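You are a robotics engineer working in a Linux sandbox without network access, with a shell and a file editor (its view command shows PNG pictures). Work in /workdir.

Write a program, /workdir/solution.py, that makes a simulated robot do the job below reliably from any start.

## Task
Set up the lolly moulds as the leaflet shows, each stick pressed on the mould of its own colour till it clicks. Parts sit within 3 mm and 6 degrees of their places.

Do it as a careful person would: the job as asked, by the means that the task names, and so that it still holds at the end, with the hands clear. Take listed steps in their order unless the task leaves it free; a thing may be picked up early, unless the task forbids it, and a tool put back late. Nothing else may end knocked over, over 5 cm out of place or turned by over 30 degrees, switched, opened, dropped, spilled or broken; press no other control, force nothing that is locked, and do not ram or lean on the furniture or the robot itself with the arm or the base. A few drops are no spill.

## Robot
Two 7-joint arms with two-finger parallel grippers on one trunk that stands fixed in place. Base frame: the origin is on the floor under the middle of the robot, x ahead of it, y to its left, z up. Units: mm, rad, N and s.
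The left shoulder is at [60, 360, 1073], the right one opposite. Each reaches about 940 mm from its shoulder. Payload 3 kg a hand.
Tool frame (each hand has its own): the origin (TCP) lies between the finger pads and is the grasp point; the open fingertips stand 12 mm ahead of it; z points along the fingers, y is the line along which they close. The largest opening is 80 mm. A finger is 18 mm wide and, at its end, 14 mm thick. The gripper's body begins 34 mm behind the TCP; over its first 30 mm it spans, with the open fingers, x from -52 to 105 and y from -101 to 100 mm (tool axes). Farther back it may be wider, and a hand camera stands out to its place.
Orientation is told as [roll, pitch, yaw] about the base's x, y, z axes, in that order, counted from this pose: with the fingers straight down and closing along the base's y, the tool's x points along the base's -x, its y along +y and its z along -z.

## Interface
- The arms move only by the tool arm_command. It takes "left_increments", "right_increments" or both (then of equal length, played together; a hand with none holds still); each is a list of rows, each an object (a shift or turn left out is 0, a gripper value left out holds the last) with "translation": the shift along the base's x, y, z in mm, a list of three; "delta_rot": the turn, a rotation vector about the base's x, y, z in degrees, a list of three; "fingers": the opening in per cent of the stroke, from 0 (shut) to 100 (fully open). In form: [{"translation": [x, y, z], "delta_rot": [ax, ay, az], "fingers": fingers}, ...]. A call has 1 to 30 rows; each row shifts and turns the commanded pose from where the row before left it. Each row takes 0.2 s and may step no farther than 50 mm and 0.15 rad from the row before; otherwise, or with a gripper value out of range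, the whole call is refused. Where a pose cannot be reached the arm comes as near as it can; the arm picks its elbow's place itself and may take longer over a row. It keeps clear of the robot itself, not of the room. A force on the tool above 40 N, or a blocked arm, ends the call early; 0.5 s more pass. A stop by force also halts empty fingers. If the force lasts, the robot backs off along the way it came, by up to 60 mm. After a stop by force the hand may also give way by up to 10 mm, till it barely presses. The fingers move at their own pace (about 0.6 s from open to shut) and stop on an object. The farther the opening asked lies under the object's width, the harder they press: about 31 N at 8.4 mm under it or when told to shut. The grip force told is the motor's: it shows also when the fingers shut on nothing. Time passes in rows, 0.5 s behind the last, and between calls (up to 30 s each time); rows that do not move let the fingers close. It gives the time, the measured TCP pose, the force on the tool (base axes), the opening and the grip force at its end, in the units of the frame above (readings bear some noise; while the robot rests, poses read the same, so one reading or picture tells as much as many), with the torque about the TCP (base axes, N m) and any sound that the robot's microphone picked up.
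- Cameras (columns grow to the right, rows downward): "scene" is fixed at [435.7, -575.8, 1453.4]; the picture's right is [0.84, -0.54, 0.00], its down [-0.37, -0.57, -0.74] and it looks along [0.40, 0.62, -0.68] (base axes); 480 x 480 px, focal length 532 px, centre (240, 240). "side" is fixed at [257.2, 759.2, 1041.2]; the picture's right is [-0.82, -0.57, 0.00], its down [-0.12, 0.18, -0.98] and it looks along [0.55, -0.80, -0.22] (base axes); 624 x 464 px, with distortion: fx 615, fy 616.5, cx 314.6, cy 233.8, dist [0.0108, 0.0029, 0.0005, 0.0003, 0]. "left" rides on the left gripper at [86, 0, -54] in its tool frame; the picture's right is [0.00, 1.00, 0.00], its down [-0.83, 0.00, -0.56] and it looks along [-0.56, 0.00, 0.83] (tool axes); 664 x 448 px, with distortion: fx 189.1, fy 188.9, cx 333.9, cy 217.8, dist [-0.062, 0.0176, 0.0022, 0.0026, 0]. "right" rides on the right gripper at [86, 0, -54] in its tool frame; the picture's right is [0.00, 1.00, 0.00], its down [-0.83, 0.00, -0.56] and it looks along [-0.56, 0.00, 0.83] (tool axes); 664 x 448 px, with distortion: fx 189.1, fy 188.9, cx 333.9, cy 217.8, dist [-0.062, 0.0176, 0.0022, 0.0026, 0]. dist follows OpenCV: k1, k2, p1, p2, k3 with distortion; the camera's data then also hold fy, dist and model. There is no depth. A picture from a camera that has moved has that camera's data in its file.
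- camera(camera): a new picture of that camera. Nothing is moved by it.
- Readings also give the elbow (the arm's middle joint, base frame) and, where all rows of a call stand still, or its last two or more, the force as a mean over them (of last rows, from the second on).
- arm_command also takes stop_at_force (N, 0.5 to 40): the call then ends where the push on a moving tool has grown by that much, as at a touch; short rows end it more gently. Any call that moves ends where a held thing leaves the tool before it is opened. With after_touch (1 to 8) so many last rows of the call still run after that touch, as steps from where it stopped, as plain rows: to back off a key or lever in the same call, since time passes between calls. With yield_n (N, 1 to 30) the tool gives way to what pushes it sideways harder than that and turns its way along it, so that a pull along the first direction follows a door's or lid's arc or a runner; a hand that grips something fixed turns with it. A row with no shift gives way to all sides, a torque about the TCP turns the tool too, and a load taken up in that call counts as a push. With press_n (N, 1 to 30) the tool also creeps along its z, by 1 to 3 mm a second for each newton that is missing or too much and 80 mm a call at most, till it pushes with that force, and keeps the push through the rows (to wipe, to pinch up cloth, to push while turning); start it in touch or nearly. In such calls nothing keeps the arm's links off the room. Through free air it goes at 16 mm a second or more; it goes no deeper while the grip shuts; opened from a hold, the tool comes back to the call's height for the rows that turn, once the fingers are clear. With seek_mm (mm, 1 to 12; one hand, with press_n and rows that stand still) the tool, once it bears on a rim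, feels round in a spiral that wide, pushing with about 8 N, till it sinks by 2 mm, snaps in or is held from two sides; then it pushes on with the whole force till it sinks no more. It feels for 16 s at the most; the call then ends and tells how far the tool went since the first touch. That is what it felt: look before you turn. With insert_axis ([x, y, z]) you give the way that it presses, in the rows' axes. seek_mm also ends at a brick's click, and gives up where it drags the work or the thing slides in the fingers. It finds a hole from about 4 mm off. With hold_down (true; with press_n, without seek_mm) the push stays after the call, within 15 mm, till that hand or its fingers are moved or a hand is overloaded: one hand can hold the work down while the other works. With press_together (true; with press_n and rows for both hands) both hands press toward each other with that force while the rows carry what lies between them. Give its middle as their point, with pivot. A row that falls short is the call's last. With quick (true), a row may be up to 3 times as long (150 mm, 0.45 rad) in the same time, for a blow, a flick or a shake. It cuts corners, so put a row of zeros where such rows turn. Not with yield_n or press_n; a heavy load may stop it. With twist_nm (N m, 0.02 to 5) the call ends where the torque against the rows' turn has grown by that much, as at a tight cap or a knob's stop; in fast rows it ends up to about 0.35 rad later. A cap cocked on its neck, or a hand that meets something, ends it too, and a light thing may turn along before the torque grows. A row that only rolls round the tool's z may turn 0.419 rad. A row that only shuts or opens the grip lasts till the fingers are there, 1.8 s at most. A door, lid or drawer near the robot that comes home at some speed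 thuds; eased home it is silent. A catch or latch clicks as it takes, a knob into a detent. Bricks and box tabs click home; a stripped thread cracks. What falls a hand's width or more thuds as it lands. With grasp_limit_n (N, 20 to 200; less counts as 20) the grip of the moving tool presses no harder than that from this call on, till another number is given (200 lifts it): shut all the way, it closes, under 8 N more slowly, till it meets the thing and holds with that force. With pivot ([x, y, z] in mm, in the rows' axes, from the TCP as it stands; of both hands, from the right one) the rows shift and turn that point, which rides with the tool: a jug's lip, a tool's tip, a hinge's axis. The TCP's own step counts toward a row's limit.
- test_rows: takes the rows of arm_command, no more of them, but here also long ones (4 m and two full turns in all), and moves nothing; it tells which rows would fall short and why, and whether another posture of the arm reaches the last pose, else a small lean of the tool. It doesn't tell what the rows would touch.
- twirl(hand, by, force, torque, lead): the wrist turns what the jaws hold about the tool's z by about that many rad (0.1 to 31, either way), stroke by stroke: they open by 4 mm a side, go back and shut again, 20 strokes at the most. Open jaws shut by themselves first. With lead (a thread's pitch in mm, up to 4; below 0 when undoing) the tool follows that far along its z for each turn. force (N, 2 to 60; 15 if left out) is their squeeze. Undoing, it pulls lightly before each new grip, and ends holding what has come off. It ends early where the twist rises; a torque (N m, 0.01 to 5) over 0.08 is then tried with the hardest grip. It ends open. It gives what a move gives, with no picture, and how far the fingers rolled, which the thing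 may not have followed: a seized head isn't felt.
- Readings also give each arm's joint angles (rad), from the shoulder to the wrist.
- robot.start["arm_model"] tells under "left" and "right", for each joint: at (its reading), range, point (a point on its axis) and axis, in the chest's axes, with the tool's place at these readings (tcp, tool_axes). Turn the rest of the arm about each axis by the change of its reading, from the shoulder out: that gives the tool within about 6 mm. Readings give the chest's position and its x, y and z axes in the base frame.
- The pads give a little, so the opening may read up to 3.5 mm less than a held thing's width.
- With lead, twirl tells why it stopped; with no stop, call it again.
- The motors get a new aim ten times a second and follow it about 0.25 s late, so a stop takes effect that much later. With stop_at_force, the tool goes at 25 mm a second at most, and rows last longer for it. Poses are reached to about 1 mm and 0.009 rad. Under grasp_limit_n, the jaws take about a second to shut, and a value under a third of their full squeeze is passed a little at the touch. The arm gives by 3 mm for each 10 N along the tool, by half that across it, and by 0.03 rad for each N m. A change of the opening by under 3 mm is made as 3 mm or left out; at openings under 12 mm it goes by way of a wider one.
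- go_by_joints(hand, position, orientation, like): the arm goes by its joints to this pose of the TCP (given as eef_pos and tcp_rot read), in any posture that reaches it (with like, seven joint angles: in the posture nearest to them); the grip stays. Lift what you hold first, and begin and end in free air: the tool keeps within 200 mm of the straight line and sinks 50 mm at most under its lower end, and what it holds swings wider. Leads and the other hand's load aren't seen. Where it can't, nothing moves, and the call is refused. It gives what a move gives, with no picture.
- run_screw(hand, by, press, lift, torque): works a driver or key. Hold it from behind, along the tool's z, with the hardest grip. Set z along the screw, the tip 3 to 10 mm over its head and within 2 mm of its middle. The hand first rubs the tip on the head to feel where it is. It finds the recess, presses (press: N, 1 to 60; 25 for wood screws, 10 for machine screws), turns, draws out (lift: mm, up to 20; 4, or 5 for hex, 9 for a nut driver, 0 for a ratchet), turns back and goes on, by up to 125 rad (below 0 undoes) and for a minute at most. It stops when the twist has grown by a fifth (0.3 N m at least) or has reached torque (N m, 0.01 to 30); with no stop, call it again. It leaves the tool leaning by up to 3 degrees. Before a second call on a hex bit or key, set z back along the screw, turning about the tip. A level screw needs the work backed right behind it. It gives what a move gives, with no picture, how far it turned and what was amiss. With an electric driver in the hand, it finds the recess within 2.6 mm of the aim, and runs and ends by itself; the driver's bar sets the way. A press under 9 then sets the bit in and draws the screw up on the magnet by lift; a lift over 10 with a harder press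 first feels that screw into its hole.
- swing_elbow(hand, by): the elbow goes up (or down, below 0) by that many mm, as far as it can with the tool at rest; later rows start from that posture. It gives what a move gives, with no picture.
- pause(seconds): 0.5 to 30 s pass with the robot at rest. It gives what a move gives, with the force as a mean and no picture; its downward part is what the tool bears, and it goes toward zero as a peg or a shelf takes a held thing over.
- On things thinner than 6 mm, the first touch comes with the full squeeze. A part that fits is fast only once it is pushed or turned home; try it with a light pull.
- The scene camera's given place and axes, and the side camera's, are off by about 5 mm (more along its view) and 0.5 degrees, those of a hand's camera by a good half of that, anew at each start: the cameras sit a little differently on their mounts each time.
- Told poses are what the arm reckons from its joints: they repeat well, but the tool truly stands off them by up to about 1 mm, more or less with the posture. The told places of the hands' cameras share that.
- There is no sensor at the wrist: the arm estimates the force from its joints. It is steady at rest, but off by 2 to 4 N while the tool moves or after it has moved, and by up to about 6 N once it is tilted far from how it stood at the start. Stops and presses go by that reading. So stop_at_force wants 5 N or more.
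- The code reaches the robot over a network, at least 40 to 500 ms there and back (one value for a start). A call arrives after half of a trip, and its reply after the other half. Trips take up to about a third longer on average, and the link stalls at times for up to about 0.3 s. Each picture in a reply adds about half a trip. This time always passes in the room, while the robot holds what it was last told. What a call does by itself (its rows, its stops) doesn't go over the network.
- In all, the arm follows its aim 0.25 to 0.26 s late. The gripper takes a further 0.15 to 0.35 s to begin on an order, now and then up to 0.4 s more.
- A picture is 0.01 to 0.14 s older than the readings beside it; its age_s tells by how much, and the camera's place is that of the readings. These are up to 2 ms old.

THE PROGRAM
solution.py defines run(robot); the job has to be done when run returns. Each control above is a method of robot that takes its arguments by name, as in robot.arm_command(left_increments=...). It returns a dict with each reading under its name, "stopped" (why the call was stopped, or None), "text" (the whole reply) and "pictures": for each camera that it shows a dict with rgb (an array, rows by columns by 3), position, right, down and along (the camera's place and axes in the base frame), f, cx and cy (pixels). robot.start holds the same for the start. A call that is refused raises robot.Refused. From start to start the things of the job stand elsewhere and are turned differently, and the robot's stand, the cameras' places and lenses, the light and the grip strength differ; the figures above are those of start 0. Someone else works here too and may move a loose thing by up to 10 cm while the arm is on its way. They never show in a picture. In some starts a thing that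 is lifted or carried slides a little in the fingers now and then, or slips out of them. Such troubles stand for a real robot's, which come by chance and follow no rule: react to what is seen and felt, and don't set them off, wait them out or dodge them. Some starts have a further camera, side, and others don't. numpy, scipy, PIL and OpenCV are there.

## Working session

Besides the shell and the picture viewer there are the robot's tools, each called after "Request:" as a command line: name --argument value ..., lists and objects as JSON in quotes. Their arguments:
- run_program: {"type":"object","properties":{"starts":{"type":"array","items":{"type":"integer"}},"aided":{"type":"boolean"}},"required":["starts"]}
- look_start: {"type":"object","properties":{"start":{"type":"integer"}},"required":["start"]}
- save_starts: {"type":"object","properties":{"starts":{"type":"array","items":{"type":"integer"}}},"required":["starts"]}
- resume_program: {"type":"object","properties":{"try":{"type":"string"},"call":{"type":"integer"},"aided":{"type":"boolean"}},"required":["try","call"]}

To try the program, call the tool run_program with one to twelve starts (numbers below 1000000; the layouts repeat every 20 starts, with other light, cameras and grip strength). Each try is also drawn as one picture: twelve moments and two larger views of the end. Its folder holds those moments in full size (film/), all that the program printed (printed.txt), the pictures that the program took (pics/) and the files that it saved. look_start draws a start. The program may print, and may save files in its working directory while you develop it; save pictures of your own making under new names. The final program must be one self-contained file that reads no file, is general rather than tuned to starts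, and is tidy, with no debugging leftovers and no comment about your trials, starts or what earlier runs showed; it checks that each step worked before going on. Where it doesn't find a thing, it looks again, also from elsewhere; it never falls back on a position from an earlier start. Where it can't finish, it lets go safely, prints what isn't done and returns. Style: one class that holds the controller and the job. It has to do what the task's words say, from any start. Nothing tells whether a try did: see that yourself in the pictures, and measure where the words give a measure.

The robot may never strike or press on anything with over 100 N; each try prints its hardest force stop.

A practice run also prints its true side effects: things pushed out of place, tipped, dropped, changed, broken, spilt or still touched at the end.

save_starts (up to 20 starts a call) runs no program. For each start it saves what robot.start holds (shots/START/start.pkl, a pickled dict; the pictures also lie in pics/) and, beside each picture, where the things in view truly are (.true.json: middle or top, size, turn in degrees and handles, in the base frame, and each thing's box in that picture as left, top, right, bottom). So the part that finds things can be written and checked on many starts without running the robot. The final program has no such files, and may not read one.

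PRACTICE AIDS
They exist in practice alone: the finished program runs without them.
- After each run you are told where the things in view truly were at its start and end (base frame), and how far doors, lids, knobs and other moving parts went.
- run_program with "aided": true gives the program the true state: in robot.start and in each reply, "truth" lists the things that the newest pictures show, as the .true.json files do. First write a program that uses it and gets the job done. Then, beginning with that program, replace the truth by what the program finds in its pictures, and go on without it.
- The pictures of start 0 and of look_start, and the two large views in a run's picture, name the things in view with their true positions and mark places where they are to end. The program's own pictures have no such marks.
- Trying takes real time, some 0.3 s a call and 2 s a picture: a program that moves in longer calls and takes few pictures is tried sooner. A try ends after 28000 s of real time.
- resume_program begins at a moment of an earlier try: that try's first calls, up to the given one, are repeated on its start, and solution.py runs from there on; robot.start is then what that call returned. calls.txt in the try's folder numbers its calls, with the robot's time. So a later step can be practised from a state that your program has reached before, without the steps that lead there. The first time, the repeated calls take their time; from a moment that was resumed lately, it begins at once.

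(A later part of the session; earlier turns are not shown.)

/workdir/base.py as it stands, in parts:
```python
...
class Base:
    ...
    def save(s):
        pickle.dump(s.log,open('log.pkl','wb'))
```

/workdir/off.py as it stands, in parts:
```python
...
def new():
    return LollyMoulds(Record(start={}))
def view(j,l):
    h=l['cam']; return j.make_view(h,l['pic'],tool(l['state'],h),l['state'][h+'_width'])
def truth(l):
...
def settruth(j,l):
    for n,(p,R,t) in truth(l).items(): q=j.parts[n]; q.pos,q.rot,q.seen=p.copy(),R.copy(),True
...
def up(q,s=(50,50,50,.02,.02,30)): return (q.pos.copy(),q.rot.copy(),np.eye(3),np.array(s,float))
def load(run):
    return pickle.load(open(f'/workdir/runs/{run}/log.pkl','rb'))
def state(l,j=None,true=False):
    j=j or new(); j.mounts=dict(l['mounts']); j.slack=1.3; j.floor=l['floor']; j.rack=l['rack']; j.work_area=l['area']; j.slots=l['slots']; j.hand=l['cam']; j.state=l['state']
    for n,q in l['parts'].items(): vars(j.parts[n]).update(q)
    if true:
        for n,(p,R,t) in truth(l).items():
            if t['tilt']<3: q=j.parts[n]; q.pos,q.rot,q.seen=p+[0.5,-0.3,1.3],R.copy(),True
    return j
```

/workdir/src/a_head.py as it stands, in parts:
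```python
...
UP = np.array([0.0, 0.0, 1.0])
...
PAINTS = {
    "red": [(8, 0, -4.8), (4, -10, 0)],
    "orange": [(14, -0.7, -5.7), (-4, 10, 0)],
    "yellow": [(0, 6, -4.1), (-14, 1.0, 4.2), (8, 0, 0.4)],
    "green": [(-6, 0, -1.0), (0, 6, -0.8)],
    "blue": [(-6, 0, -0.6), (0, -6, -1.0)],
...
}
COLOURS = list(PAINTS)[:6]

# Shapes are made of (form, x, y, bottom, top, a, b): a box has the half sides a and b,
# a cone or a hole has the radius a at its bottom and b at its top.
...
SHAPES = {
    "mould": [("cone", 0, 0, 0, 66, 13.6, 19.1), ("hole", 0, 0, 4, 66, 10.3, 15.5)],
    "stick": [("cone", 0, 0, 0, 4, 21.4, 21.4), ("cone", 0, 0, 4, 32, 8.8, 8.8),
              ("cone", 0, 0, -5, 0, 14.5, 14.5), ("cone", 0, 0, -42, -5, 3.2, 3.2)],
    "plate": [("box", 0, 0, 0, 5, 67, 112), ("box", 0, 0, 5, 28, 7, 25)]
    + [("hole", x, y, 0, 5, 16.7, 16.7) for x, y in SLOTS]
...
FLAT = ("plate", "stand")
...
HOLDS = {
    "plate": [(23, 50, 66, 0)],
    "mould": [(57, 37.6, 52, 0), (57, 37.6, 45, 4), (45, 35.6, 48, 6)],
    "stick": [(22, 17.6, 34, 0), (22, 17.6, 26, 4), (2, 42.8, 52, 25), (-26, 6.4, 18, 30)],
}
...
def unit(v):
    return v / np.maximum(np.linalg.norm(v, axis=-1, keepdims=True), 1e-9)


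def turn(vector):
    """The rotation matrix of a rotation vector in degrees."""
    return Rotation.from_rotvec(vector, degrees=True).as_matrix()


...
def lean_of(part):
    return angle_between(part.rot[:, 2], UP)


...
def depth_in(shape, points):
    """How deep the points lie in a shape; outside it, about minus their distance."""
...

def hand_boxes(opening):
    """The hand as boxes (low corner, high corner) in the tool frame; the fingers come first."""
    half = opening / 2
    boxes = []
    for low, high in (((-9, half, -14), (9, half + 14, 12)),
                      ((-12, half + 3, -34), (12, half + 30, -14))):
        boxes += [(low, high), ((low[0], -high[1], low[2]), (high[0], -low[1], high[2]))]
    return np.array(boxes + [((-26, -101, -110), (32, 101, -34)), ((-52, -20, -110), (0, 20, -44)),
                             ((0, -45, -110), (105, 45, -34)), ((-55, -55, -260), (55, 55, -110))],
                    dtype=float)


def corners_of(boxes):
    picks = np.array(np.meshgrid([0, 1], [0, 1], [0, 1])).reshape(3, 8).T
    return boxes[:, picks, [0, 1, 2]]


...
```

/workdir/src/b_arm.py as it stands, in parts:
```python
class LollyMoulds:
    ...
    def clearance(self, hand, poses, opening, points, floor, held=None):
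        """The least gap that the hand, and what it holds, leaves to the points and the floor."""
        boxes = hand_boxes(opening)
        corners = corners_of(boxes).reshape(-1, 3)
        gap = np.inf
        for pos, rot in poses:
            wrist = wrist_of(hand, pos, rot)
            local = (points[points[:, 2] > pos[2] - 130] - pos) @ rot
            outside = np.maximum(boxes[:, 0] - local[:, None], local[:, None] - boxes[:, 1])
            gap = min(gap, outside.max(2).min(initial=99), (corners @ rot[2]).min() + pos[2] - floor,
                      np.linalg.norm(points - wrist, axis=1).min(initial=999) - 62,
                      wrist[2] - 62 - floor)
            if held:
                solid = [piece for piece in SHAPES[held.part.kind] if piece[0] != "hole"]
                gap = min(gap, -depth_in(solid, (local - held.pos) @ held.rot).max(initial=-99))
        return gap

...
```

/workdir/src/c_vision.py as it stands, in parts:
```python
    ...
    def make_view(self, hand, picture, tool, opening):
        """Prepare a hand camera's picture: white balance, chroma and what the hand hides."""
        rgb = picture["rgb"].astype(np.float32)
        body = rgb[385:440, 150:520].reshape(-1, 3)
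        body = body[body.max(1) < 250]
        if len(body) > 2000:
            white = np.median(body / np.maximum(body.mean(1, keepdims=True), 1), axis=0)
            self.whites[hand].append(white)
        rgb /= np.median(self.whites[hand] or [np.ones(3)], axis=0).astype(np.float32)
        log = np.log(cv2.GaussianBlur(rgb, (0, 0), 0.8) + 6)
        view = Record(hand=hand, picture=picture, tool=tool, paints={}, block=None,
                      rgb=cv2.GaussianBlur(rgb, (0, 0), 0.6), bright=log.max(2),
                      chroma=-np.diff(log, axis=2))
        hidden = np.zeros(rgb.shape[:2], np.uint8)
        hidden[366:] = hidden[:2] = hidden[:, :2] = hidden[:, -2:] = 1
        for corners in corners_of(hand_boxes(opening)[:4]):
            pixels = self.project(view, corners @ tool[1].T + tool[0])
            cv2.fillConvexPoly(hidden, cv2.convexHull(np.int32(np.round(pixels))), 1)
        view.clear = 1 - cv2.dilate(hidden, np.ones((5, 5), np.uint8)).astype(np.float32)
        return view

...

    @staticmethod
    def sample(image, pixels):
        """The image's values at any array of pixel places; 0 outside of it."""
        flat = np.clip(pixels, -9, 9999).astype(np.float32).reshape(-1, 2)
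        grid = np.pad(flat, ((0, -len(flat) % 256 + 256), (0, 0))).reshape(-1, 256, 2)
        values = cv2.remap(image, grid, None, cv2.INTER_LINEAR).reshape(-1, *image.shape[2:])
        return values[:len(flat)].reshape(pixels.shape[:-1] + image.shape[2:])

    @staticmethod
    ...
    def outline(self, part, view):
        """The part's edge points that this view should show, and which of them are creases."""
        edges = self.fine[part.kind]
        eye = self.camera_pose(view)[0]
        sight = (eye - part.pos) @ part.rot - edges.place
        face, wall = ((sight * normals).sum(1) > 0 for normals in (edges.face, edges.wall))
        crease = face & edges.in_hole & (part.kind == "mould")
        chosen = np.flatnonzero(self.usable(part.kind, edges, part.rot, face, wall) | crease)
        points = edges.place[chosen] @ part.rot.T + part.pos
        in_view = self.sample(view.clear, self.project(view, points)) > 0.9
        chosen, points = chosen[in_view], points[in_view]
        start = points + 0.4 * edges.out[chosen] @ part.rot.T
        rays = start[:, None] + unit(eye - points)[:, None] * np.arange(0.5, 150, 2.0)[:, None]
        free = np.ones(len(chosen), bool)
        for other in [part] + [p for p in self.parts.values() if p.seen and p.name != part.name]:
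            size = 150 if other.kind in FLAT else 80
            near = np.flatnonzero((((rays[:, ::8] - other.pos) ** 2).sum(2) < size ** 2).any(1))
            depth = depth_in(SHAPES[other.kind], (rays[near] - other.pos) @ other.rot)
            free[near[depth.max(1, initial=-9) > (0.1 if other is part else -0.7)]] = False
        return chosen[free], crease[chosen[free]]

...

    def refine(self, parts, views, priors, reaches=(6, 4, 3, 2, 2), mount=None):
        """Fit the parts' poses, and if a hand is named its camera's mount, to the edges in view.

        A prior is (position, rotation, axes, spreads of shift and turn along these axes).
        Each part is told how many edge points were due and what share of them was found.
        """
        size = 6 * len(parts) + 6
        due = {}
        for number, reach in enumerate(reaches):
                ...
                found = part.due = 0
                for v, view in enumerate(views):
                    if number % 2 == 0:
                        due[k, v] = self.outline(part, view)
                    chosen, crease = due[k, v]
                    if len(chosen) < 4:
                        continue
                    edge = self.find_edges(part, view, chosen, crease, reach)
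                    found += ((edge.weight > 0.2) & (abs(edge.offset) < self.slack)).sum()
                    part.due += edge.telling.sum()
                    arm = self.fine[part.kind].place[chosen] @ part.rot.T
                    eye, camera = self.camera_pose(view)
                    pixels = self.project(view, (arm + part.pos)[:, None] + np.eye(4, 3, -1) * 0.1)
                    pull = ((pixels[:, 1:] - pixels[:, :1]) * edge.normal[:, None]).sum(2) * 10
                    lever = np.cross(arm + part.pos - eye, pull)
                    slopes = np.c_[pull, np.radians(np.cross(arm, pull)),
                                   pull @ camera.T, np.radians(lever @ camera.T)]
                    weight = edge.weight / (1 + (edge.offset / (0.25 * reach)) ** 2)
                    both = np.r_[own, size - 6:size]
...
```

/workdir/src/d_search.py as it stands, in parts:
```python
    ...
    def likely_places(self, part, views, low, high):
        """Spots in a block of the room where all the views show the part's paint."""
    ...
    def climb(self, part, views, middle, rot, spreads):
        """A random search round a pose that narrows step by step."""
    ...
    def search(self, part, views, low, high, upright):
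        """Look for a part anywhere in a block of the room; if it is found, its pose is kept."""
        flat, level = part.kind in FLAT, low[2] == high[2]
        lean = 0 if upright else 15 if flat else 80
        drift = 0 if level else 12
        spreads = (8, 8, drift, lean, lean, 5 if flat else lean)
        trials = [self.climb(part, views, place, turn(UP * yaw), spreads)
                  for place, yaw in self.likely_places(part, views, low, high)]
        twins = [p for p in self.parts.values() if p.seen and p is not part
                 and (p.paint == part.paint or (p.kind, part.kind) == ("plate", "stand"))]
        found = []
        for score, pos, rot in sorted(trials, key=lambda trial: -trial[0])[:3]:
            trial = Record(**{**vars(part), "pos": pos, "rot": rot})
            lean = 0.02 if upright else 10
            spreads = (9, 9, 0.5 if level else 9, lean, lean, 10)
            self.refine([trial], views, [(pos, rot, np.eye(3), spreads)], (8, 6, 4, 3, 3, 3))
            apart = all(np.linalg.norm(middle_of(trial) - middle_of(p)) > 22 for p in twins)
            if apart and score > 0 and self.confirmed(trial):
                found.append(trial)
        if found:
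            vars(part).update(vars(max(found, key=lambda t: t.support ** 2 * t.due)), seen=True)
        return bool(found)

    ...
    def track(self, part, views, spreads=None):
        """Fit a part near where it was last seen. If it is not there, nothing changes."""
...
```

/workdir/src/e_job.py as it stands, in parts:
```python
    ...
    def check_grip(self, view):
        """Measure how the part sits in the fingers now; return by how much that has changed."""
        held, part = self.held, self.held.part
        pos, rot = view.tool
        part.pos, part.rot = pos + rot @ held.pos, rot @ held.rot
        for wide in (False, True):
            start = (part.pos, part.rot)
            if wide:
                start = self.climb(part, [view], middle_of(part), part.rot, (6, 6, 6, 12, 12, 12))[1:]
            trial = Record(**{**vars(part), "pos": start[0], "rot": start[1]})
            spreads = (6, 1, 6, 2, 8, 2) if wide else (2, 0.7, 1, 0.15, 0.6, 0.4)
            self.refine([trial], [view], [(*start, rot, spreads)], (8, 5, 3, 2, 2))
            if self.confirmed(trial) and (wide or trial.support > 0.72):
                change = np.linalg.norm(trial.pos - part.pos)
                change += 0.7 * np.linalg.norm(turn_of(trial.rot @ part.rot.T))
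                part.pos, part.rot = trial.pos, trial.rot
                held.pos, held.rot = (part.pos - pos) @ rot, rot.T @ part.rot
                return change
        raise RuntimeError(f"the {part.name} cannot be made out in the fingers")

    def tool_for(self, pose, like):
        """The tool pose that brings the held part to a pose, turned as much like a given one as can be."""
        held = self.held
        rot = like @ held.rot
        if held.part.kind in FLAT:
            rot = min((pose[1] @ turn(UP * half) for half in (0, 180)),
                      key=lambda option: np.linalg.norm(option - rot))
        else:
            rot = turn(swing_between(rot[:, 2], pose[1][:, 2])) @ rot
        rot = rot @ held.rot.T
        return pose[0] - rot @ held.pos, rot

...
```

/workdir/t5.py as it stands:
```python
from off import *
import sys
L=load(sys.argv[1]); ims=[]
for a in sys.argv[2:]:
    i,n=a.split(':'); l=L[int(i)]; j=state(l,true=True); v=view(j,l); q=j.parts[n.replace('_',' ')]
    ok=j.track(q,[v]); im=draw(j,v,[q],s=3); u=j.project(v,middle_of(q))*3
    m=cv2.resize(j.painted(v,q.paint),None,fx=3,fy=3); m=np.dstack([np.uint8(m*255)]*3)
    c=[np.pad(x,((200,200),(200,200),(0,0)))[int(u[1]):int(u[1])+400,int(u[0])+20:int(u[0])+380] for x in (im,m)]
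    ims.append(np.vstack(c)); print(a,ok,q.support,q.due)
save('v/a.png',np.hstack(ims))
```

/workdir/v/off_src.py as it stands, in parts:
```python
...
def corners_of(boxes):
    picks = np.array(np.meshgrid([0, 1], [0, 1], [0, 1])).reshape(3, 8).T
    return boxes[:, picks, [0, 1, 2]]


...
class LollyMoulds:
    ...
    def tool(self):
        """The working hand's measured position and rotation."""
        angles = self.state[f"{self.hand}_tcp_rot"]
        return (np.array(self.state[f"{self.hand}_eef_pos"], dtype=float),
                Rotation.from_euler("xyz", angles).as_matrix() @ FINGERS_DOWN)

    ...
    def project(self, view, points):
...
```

View /workdir/v/a.png

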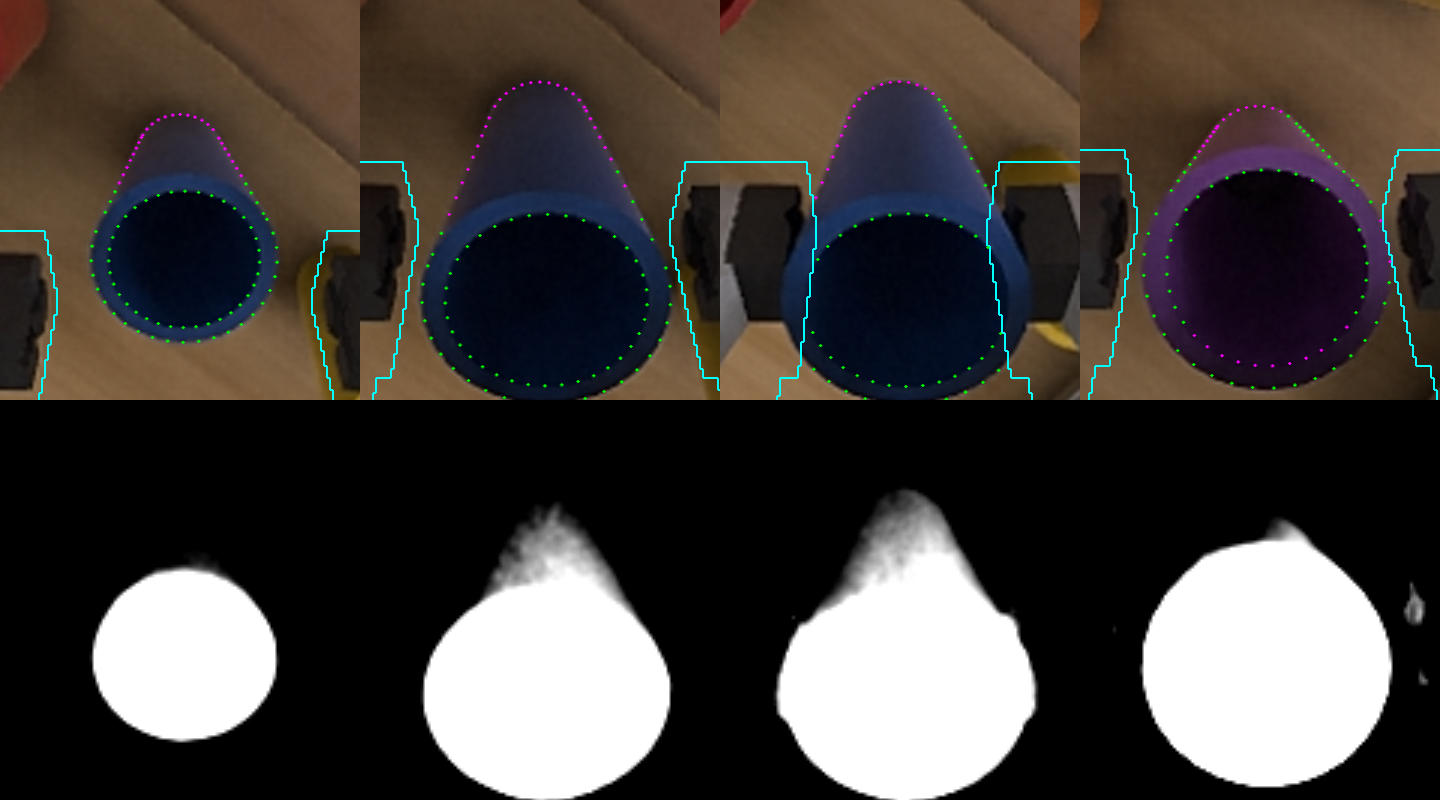

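```bash
cd /workdir; sed -n '120,131p;208,224p' runs/009_start3/log.txt | cut -c1-175; python t5.py 009_start3 174:purple_stick 175:purple_stick 176:purple_stick 177:purple_stick
```

```text
[329]   follow 94 True yellow mould [ 0.4 -0.2  1.4] lean 0.0/0 s1.00/94 moved 0.3
[330]   follow 95 True yellow mould [ 0.5 -0.5  1.5] lean 0.0/0 s1.00/94 moved 0.2
[332]   follow 96 True yellow mould [ 0.5 -0.7  1.5] lean 0.0/0 s0.88/94 moved 0.2
[337]   grip 97 yellow mould [ 0.3 -0.8  2.2] lean 0.1/0 s0.88/94 chg 1.6 [-20.4   0.2  51.4] 21.8 w37.6
[340]   grip 98 yellow mould [ 0.8 -0.5  2.5] lean 0.0/0 s0.88/94 chg 1.1 [-20.1  -0.2  52.2] 21.9 w37.6
[340]   follow 98 True plate [0.8 0.1 1.4] lean 0.0/0 yaw 0.0 s0.88/160 moved 0.6
[344]   grip 99 yellow mould [-2.1  0.1 -4.5] lean 5.1/0 s0.88/94 chg 15.1 [-27.6   2.6  55.6] 26.6 w37.6
[346]   grip 100 yellow mould [ 1.2 -0.5 -1.5] lean 2.8/5 s0.88/94 chg 7.7 [-22.6   0.1  54.9] 24.0 w37.6
[349]   grip 101 yellow mould [ 2.8 -1.6  5. ] lean 2.7/3 s0.88/94 chg 11.5 [-19.5   0.3  49.2] 26.2 w37.6
[352]   grip 102 yellow mould [ 0.1 -1.2  3.8] lean 2.4/5 s0.88/94 chg 21.5 [-23.6   1.   48.9] 28.5 w37.6
[355]    cmd None stopped in row 11 (left hand): the force on the tool changed by as much as was asked; the  [747.2  34.8 797.7] [0.6, 0.8, 2.9]
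[357] SAFE RuntimeError: the yellow mould cannot be made out in the fingers
[562] PLAN red mould [880. 359. 735.] lean 13 goal ['left', 57, 0, 22] open 52 roll -194 tilt 35 0.4s
[564]   follow 168 True red mould [ 6.3 -1.9  4.3] lean 12.5/0 s0.84/94 moved 0.2
[565]   follow 169 True red mould [ 6.1 -2.   4.4] lean 12.4/0 s0.61/94 moved 0.3
[567]   follow 170 False red mould [ 6.1 -2.   4.4] lean 12.4/0 s0.61/94 moved 0.0
[569] PLAN purple stick [ 714. -246.  780.] lean 0 goal ['right', 22, 0, 22] open 34 roll -160 tilt 22 0.8s
[576]   follow 171 True purple stick [-0.8  1.1  0.8] lean 0.0/0 s0.93/41 moved 0.3
[577]   follow 172 True purple stick [-0.5  0.9  0.8] lean 0.0/0 s0.92/50 moved 0.3
[579]   follow 173 True purple stick [-0.9  0.7  0.8] lean 0.0/0 s0.85/39 moved 0.4
[582]   grip 174 purple stick [-0.5  0.7 -0.5] lean 0.3/0 s0.85/39 chg 1.3 [-9.7 -0.4 21. ] 22.2 w17.6
[585]   grip 175 purple stick [-1.9 -0.2 -1.7] lean 0.2/0 s0.85/39 chg 0.8 [-10.4  -0.3  21.4] 22.3 w17.6
[585]   follow 175 True purple mould [-0.5  0.7  1.4] lean 0.0/0 s0.96/73 moved 0.9
[589]   grip 176 purple stick [ -1.9   3.6 -14.1] lean 33.5/1 s0.85/39 chg 40.1 [-14.5  -1.4  34.9] 45.7 w17.2
[593]   grip 177 purple stick [  5.2   5.1 -21.2] lean 10.2/34 s0.85/39 chg 17.9 [-12.8 -10.7  39.1] 51.8 w17.2
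[595] SAFE RuntimeError: the purple stick cannot be made out in the fingers
[627]   study 184 True purple stick [ 0.7 -0.9 15.6] lean 165.1/0 s0.78/156 lost: ['purple mould']
[627] PLAN purple stick [ 714. -246.  786.] lean 165 lying ['right', -26, 0, -116] open 18 roll -116 tilt 49 8.9s
[639]   follow 185 True purple stick [ 0.5 -0.9 15.6] lean 165.1/0 s0.95/21 moved 0.2
174:purple_stick True 0.7727272727272727 22
175:purple_stick True 0.6818181818181818 22
176:purple_stick True 0.6875 16
177:purple_stick False 0.8461538461538461 41
```

View /workdir/v/a.png

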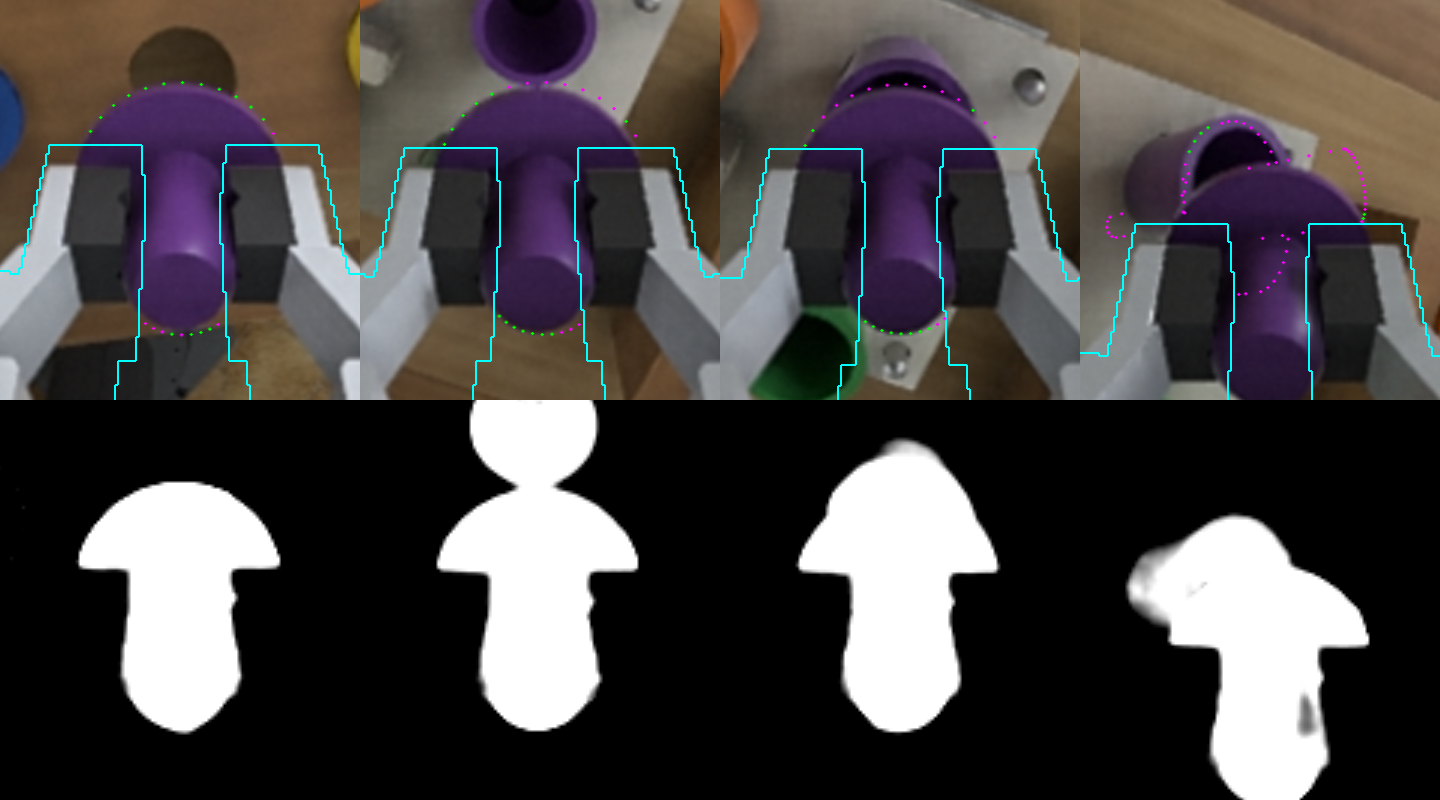

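```bash
cd /workdir; grep -h "EVENT slid" runs/007_start*/printed.txt | sed "s/'name.*'yaw'/yaw/; s/, 'foot.*}//" | cut -c1-110 | head -20
cat > t6.py <<'E'
from off import *
L=load('009_start3'); ims=[]
B=lambda h:np.array([((-7.5,h,-9),(7.5,h+10,11.5)),((-7.5,h+8,-34),(7.5,h+24,-9))],float)
for i in (3,24,175):
    l=L[i]; j=state(L[175]); v=view(j,l); h=l['state'][l['cam']+'_width']/2; s=5
    im=cv2.resize(np.uint8(255*(l['pic']['rgb']/255)**0.6),None,fx=s,fy=s,interpolation=cv2.INTER_CUBIC)
    for c in corners_of(B(h)):
        u=j.project(v,c@v.tool[1].T+v.tool[0])*s+2
        for a in range(8):
            for b in range(a):
                if (c[a]!=c[b]).sum()==1: cv2.line(im,tuple(np.int32(u[a])),tuple(np.int32(u[b])),(0,255,255),1)
    x=int(j.project(v,np.array([0,h,0])@v.tool[1].T+v.tool[0])[0]*s)
    ims.append(im[255*s:380*s,x-70:x+430])
save('v/a.png',np.hstack(ims))
E
python t6.py
```

```text
EVENT slid held blue lolly mould [2.5 0.2 0.9] {yaw: -90.0, 'tilt': 0 w 37.8 t 130.6
EVENT slid held yellow lolly stick [ -7.1  -2.2 -22.4] {yaw: -89.0, 'tilt': 6 w 14.8 t 294.5
EVENT slid over yellow lolly stick [ -5.   -4.7 -22.5] {yaw: -63.0, 'tilt': 6 w 14.8 t 298.0
EVENT slid held red lolly stick [ -7.2  -2.8 -23.5] {yaw: -84.0, 'tilt': 6 w 14.1 t 323.4
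EVENT slid over red lolly stick [ -4.8  -6.  -23.5] {yaw: -59.0, 'tilt': 6 w 14.1 t 326.9
EVENT slid held orange lolly mould [-0.6 -0.1 -3. ] {yaw: -89.0, 'tilt': 0 w 37.8 t 88.1
EVENT slid over orange lolly mould [-0.1 -0.1 -3. ] {yaw: -107.0, 'tilt': 0 w 37.8 t 91.2
EVENT slid over yellow lolly stick [  50.9 -144.4 -100.9] {yaw: 139.0, 'tilt': 115 w 0.0 t 277.4
EVENT slid over holed lolly plate [-99.2   4.1 -35.1] {yaw: -90.0, 'tilt': 27 w 0.0 t 66.0
EVENT slid held green lolly mould [ 1.7 -1.2  1.4] {yaw: -90.0, 'tilt': 1 w 37.8 t 141.9
EVENT slid held green lolly stick [-0.1  0.1  2.5] {yaw: -90.0, 'tilt': 0 w 17.8 t 288.2
EVENT slid held yellow lolly stick [ -6.9  -2.4 -15.8] {yaw: -93.0, 'tilt': 5 w 16.6 t 295.4
EVENT slid over yellow lolly stick [ -4.4  -5.5 -16.6] {yaw: -67.0, 'tilt': 5 w 16.6 t 299.0
EVENT slid held red lolly stick [ -6.8  -3.8 -14.3] {yaw: -111.0, 'tilt': 6 w 14.6 t 322.8
EVENT slid over red lolly stick [ -5.5  -5.9 -16.2] {yaw: -87.0, 'tilt': 6 w 14.6 t 326.4
EVENT slid held blue lolly mould [ 33.7   5.5 -93. ] {yaw: -52.0, 'tilt': 0 w 0.0 t 130.1
EVENT slid held green lolly mould [ -78.6  246.1 -119.8] {yaw: -13.0, 'tilt': 85 w 0.0 t 142.9
EVENT slid held red lolly mould [   2.4    0.5 -125.5] {yaw: -101.0, 'tilt': 95 w 0.0 t 177.3
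```

View /workdir/v/a.png

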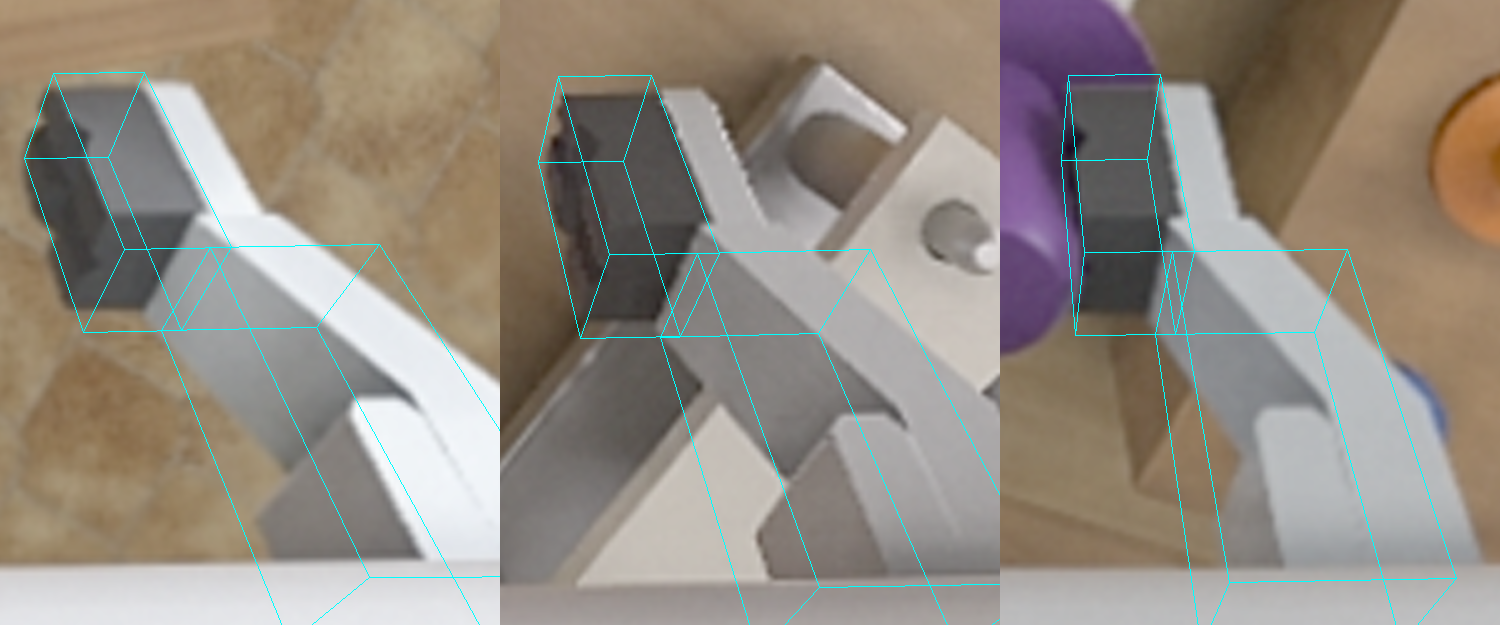

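```bash
cd /workdir && python - <<'E'
s=open('src/a_head.py').read()
s=s.replace('''COLOURS = list(PAINTS)[:6]
''','''COLOURS = list(PAINTS)[:6]
TINTS = dict(zip(COLOURS, [(1.1, 0.1), (0.7, 1.1), (0.2, 1.35), (-0.6, 0.6), (-0.6, -0.6), (0.5, -0.7)]))
''')
a=s.index('def hand_boxes'); b=s.index('def corners_of')
s=s[:a]+'''def finger_boxes(opening, spare=0.0):
    """Both fingers as boxes (low corner, high corner) in the tool frame."""
    one = np.array([((-7.5, 0, -6), (7.5, 14, 10.5)), ((-7.5, 8, -18), (7.5, 24, -5)),
                    ((-9, 11, -40), (9, 32, -16))]) + [0, opening / 2, 0]
    one += np.array([[-1, 0, -1], [1, 0, 1]]) * spare
    other = one.copy()
    other[:, :, 1] = -one[:, ::-1, 1]
    return np.r_[one, other]


def hand_boxes(opening):
    """The fingers, the gripper's body, the plug on its back, the camera and the wrist."""
    return np.r_[finger_boxes(opening, 1.5),
                 [((-26, -101, -110), (32, 101, -34)), ((-52, -20, -110), (0, 20, -44)),
                  ((0, -45, -110), (105, 45, -34)), ((-55, -55, -260), (55, 55, -110))]]


def gap_to_boxes(boxes, points):
    points = points[..., None, :]
    return np.maximum(boxes[:, 0] - points, points - boxes[:, 1]).max(-1).min(-1)


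def without_holes(kind):
    return [piece for piece in SHAPES[kind] if piece[0] != "hole"]


'''+s[b:]
open('src/a_head.py','w').write(s)

s=open('src/b_arm.py').read()
s=s.replace('''            outside = np.maximum(boxes[:, 0] - local[:, None], local[:, None] - boxes[:, 1])
            gap = min(gap, outside.max(2).min(initial=99), (corners @ rot[2]).min() + pos[2] - floor,
                      np.linalg.norm(points - wrist, axis=1).min(initial=999) - 62,
                      wrist[2] - 62 - floor)
            if held:
                solid = [piece for piece in SHAPES[held.part.kind] if piece[0] != "hole"]
                gap = min(gap, -depth_in(solid, (local - held.pos) @ held.rot).max(initial=-99))
''','''            close = local[np.abs(local[:, :2]).max(1, initial=0) < 135]
            gap = min(gap, gap_to_boxes(boxes, close).min(initial=30),
                      np.linalg.norm(points - wrist, axis=1).min(initial=999) - 62,
                      min((corners @ rot[2]).min() + pos[2], wrist[2] - 62) - floor)
            if held:
                depth = depth_in(without_holes(held.part.kind), (local - held.pos) @ held.rot)
                gap = min(gap, -depth.max(initial=-30))
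''')
open('src/b_arm.py','w').write(s)

s=open('src/c_vision.py').read()
s=s.replace("tool=tool, paints={}, block=None,\n                      rgb=","tool=tool, paints={}, block=None,\n                      fingers=finger_boxes(opening), rgb=")
s=s.replace("corners_of(hand_boxes(opening)[:4])","corners_of(view.fingers)").replace("np.ones((5, 5), np.uint8)).astype","np.ones((3, 3), np.uint8)).astype")
s=s.replace("hidden[366:] = hidden[:2] = hidden[:, :2] = hidden[:, -2:] = 1","hidden[365:] = hidden[:2] = hidden[:, :2] = hidden[:, -2:] = 1")
a=s.index('        in_view = self.sample(view.clear'); b=s.index('    def refine(')
s=s[:a]+'''        pixels = self.project(view, points)
        in_frame = ((pixels > 4) & (pixels < (view.rgb.shape[1] - 5, 362))).all(1)
        chosen, crease = chosen[in_frame], crease[chosen[in_frame]]
        start = points[in_frame] + 0.5 * edges.out[chosen] @ part.rot.T
        steps = np.arange(-149.5, 150, 2.0)
        rays = start[:, None] + unit(eye - start)[:, None] * steps[:, None]
        free = np.ones(len(chosen), bool)
        low = np.flatnonzero(pixels[in_frame, 1] > 255)
        in_tool = (rays[low][:, steps > 0] - view.tool[0]) @ view.tool[1]
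        free[low] = gap_to_boxes(view.fingers, in_tool).min(1, initial=9) > 0.6
        for other in [part] + [p for p in self.parts.values() if p.seen and p.name != part.name]:
            size = 150 if other.kind in FLAT else 80
            near = np.flatnonzero((((rays[:, ::8] - other.pos) ** 2).sum(2) < size ** 2).any(1))
            local = (rays[near] - other.pos) @ other.rot
            front = depth_in(SHAPES[other.kind], local[:, steps > 0]).max(1, initial=-9)
            free[near[front > (0.1 if other is part else -0.7)]] = False
            if other.paint == part.paint and part.kind not in FLAT:  # no edge on the same paint
                behind = depth_in(without_holes(other.kind), local[:, steps < 0]).max(1, initial=-9)
                free[near[(behind > (0.1 if other is part else -2)) & ~crease[near]]] = False
        return chosen[free], crease[free]

    def find_edges(self, part, view, chosen, crease, reach):
        """Search across each outline point for the part's edge, up to reach pixels away."""
        edges = self.fine[part.kind]
        here, ahead, outside = (
            self.project(view, (edges.place[chosen] + shift) @ part.rot.T + part.pos)
            for shift in (0, edges.along[chosen],
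                          np.where(crease[:, None], edges.wall[chosen], edges.out[chosen])))
        normal = unit(ahead - here)[:, ::-1] * [1, -1]
        normal *= np.sign(((outside - here) * normal).sum(1))[:, None]
        steps = np.arange(-reach - 2.5, reach + 2.6, 0.5)
        line = here[:, None] + normal[:, None] * steps[:, None]
        rgb, chroma, paint = (self.sample(image, line) for image in
                              (view.rgb, view.chroma, self.painted(view, part.paint)))
        drop = rgb[:, 4:-6] - rgb[:, 6:-4]
        slope, darker = np.linalg.norm(drop, axis=2), drop.sum(2) > 0
        inner, outer = np.maximum(paint[:, :-10], paint[:, 2:-8]), paint[:, 10:]
        painted = inner
        if part.kind in FLAT:  # the stand shows through the plate's holes, only darker
            fitting = inner * np.maximum(1 - outer, 0.3 * darker * (part.kind == "plate"))
        else:  # a wall seen at a glancing angle mirrors the wood and keeps only a tint
            towards = unit(TINTS[part.paint] - chroma[:, 10:])
            tint = ((chroma[:, 1:-9] - chroma[:, 10:]) * towards).sum(2)
            fitting = np.maximum(inner, np.clip(5 * tint - 0.1, 0, 0.6)) * (1 - outer)
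        fitting = np.where(crease[:, None], inner * darker, fitting)
        merit = fitting * np.sqrt(slope) * np.exp(-0.5 * (steps[5:-5] / reach) ** 2)
        peak = (slope[:, 1:-1] >= slope[:, :-2]) & (slope[:, 1:-1] > slope[:, 2:])
        best, row = np.argmax(merit[:, 1:-1] * peak, axis=1) + 1, np.arange(len(chosen))
        low, top, high = (slope[row, best + d] for d in (-1, 0, 1))
        offset = steps[5:-5][best] + 0.25 * (high - low) / np.maximum(2 * top - low - high, 1e-3)
        weight = peak[row, best - 1] * np.clip(2 * fitting[row, best] - 0.2, 0, 1)
        weight *= np.clip(top / 6 - 0.25, 0, 1)
        hit = (weight > 0.1) & (abs(offset) < self.slack)
        sure = hit & (painted[row, best] > 0.3)
        faint = crease & (inner[:, len(steps) // 2 - 5] > 0.5) & (slope.max(1) < 4)
        return Record(normal=normal, offset=np.clip(offset, -reach, reach), weight=weight,
                      found=sure.sum(), due=(sure | ~(hit | faint)).sum())

'''+s[b:]
s=s.replace('''                    found += ((edge.weight > 0.2) & (abs(edge.offset) < self.slack)).sum()
                    part.due += edge.telling.sum()
''','''                    found, part.due = found + edge.found, part.due + edge.due
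''')
open('src/c_vision.py','w').write(s)

s=open('src/d_search.py').read()
a=s.index('        flat, level = '); b=s.index('        twins = ')
s=s[:a]+'''        flat, level = part.kind in FLAT, low[2] == high[2]
        lean = 0 if upright else 15 if flat else 25
        spreads = (8, 8, 0 if level else 12, lean, lean, 5 if flat else lean)
        attitudes = [np.eye(3)]
        if not (upright or flat):
            attitudes += [turn(UP * heading) @ turn([0, 95, 0]) for heading in range(0, 360, 60)]
        trials = [self.climb(part, views, place, turn(UP * yaw) @ attitude, spreads)
                  for place, yaw in self.likely_places(part, views, low, high) for attitude in attitudes]
'''+s[b:]
s=s.replace("key=lambda trial: -trial[0])[:3]:","key=lambda trial: -trial[0])[:2 + len(attitudes)]:")
s=s.replace("key=lambda t: t.support ** 2 * t.due)","key=self.credit)")
s=s.replace('''    @staticmethod
    def confirmed(part):
        return part.due >= 16 and part.support > 0.55
''','''    @staticmethod
    def confirmed(part):
        return part.due >= 14 and part.support > 0.6

    @staticmethod
    def credit(part):
        return part.support ** 4 * part.due
''')
open('src/d_search.py','w').write(s)

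s=open('src/e_job.py').read()
a=s.index('        for wide in (False, True):'); b=s.index('    def tool_for')
s=s[:a]+'''        trials = []
        for pitch in (0.3, 6):  # it may have slid; it has turned only if that fits much better
            trial = Record(**vars(part))
            prior = (part.pos, part.rot, rot, (3, 1, 3, 0.15, pitch, 0.3))
            self.refine([trial], [view], [prior], (10, 7, 4, 3, 2, 2))
            trials.append(trial)
        trial = trials[int(trials[1].support > trials[0].support + 0.12)]
        change = np.linalg.norm(trial.pos - part.pos)
        if not self.confirmed(trial) or change > 14:
            return None
        part.pos, part.rot = trial.pos, trial.rot
        held.pos, held.rot = (part.pos - pos) @ rot, rot.T @ part.rot
        return change

'''+s[b:]
s=s.replace('''"""Measure how the part sits in the fingers now; return by how much that has changed."""''','''"""Measure how the part sits in the fingers; return how far it slid, or None if unclear."""''')
open('src/e_job.py','w').write(s)
E
cat > t7.py <<'E'
from off import *
import collections
M=pickle.load(open('v/mounts.pkl','rb')); rng=np.random.default_rng(1); S=collections.defaultdict(list); shown=[]
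for s in M:
    L=pickle.load(open(f'runs/007_start{s}/log.pkl','rb')); j=new(); j.slack=1.3
    j.mounts=dict(M[s])
    for i,l in enumerate(L):
        settruth(j,l); T=truth(l)
        for q in j.parts.values():
            if q.name in T: q.pos=q.pos+[0,0,1.1]
        if l['tag'] not in('pre','at','held','over','placed'): continue
        v=view(j,l); p,R=v.tool
        off={'pre':70,'placed':70}.get(l['tag'],0)
        q=min((j.parts[n] for n in T if n!='stand'),key=lambda q:np.linalg.norm(q.pos+UP*HOLDS[q.kind][0][0]+UP*off-p))
        if T[q.name][2]['tilt']>1: continue
        t=q.pos.copy(); q.pos=t+rng.normal(size=3)*[1.5,1.5,0]
        if l['tag'] in('held','over'):
            q.pos=t+R@(rng.normal(size=3)*[2,.3,2]); j.held=Record(part=q,pos=(q.pos-p)@R,rot=R.T@q.rot); ok=j.check_grip(v) is not None
            tr=Record(**vars(q)); j.refine([tr],[v],[up(tr,[.01]*6)],(2,)); q.support,q.due=tr.support,tr.due
        else: ok=j.track(q,[v])
        hd=unit(R[:,0]*[1,1,0]); d=q.pos-t
        S[q.kind,l['tag']].append([d@hd,d@np.cross(UP,hd),d[2],lean_of(q),q.support,q.due,ok])
        if not ok or q.support<.7: print(s,i,q.name,l['tag'],ok,round(q.support,2),q.due)
        q.pos,q.rot=t,T[q.name][1]
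np.set_printoptions(precision=2,suppress=True,linewidth=150)
for k,v in S.items():
    v=np.array(v); print(k,len(v),'mean',v[:,:6].mean(0),'sd',v[:,:3].std(0),'min s',v[:,4].min().round(2),v[:,5].min())
E
time python t7.py
```

```text
1 51 orange stick at True 0.7 43
1 56 blue stick at False 1.0 45
3 57 blue stick held True 0.65 37
3 71 red stick at True 0.64 42
5 38 yellow mould over True 0.69 87
5 71 red stick at True 0.68 37
('plate', 'pre') 12 mean [ -0.    -0.68  -0.08   0.     0.99 206.67] sd [0.73 2.24 0.04] min s 0.99 204.0
('plate', 'at') 10 mean [  0.08  -0.3   -0.13   0.     0.8  152.8 ] sd [0.24 0.32 0.1 ] min s 0.71 136.0
('plate', 'held') 8 mean [  0.07  -0.27  -0.1    0.13   0.85 139.  ] sd [0.43 0.44 0.46] min s 0.79 132.0
('plate', 'over') 8 mean [ -0.13  -0.39  -0.06   0.1    0.85 138.38] sd [0.43 0.41 0.39] min s 0.79 131.0
('plate', 'placed') 8 mean [  0.22  -0.12  -0.01   0.     0.98 196.88] sd [0.32 0.24 0.05] min s 0.97 192.0
('mould', 'pre') 49 mean [ 0.06 -0.05  0.01  0.    0.97 90.94] sd [0.13 0.15 0.01] min s 0.89 66.0
('mould', 'at') 48 mean [ 0.08 -0.25  0.03  0.    0.92 79.15] sd [0.18 0.18 0.02] min s 0.77 60.0
('mould', 'held') 48 mean [ 0.04 -0.33  0.14  0.11  0.89 88.52] sd [0.37 0.32 0.32] min s 0.85 76.0
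('mould', 'over') 48 mean [ 0.27 -0.27  0.17  0.13  0.89 90.56] sd [0.28 0.29 0.34] min s 0.69 76.0
('mould', 'placed') 48 mean [ 0.03 -0.03 -0.    0.    0.99 70.33] sd [0.34 0.33 0.01] min s 0.96 69.0
('stick', 'pre') 48 mean [-0.24  0.02  0.    0.    1.   38.04] sd [0.48 0.37 0.  ] min s 0.95 38.0
('stick', 'at') 48 mean [-0.06 -0.18 -0.03  0.    0.9  43.06] sd [0.68 0.48 0.01] min s 0.64 37.0
('stick', 'held') 46 mean [-0.77 -0.2  -1.74  0.12  0.91 36.5 ] sd [0.42 0.34 0.63] min s 0.65 34.0
('stick', 'over') 46 mean [-0.7  -0.14 -1.71  0.2   0.92 28.59] sd [0.7  0.35 0.82] min s 0.81 25.0
('stick', 'placed') 47 mean [ 0.3   0.07 -0.    0.    0.96 38.45] sd [0.39 0.34 0.  ] min s 0.87 33.0
real	0m31.202s
user	0m30.917s
sys	0m0.432s
```

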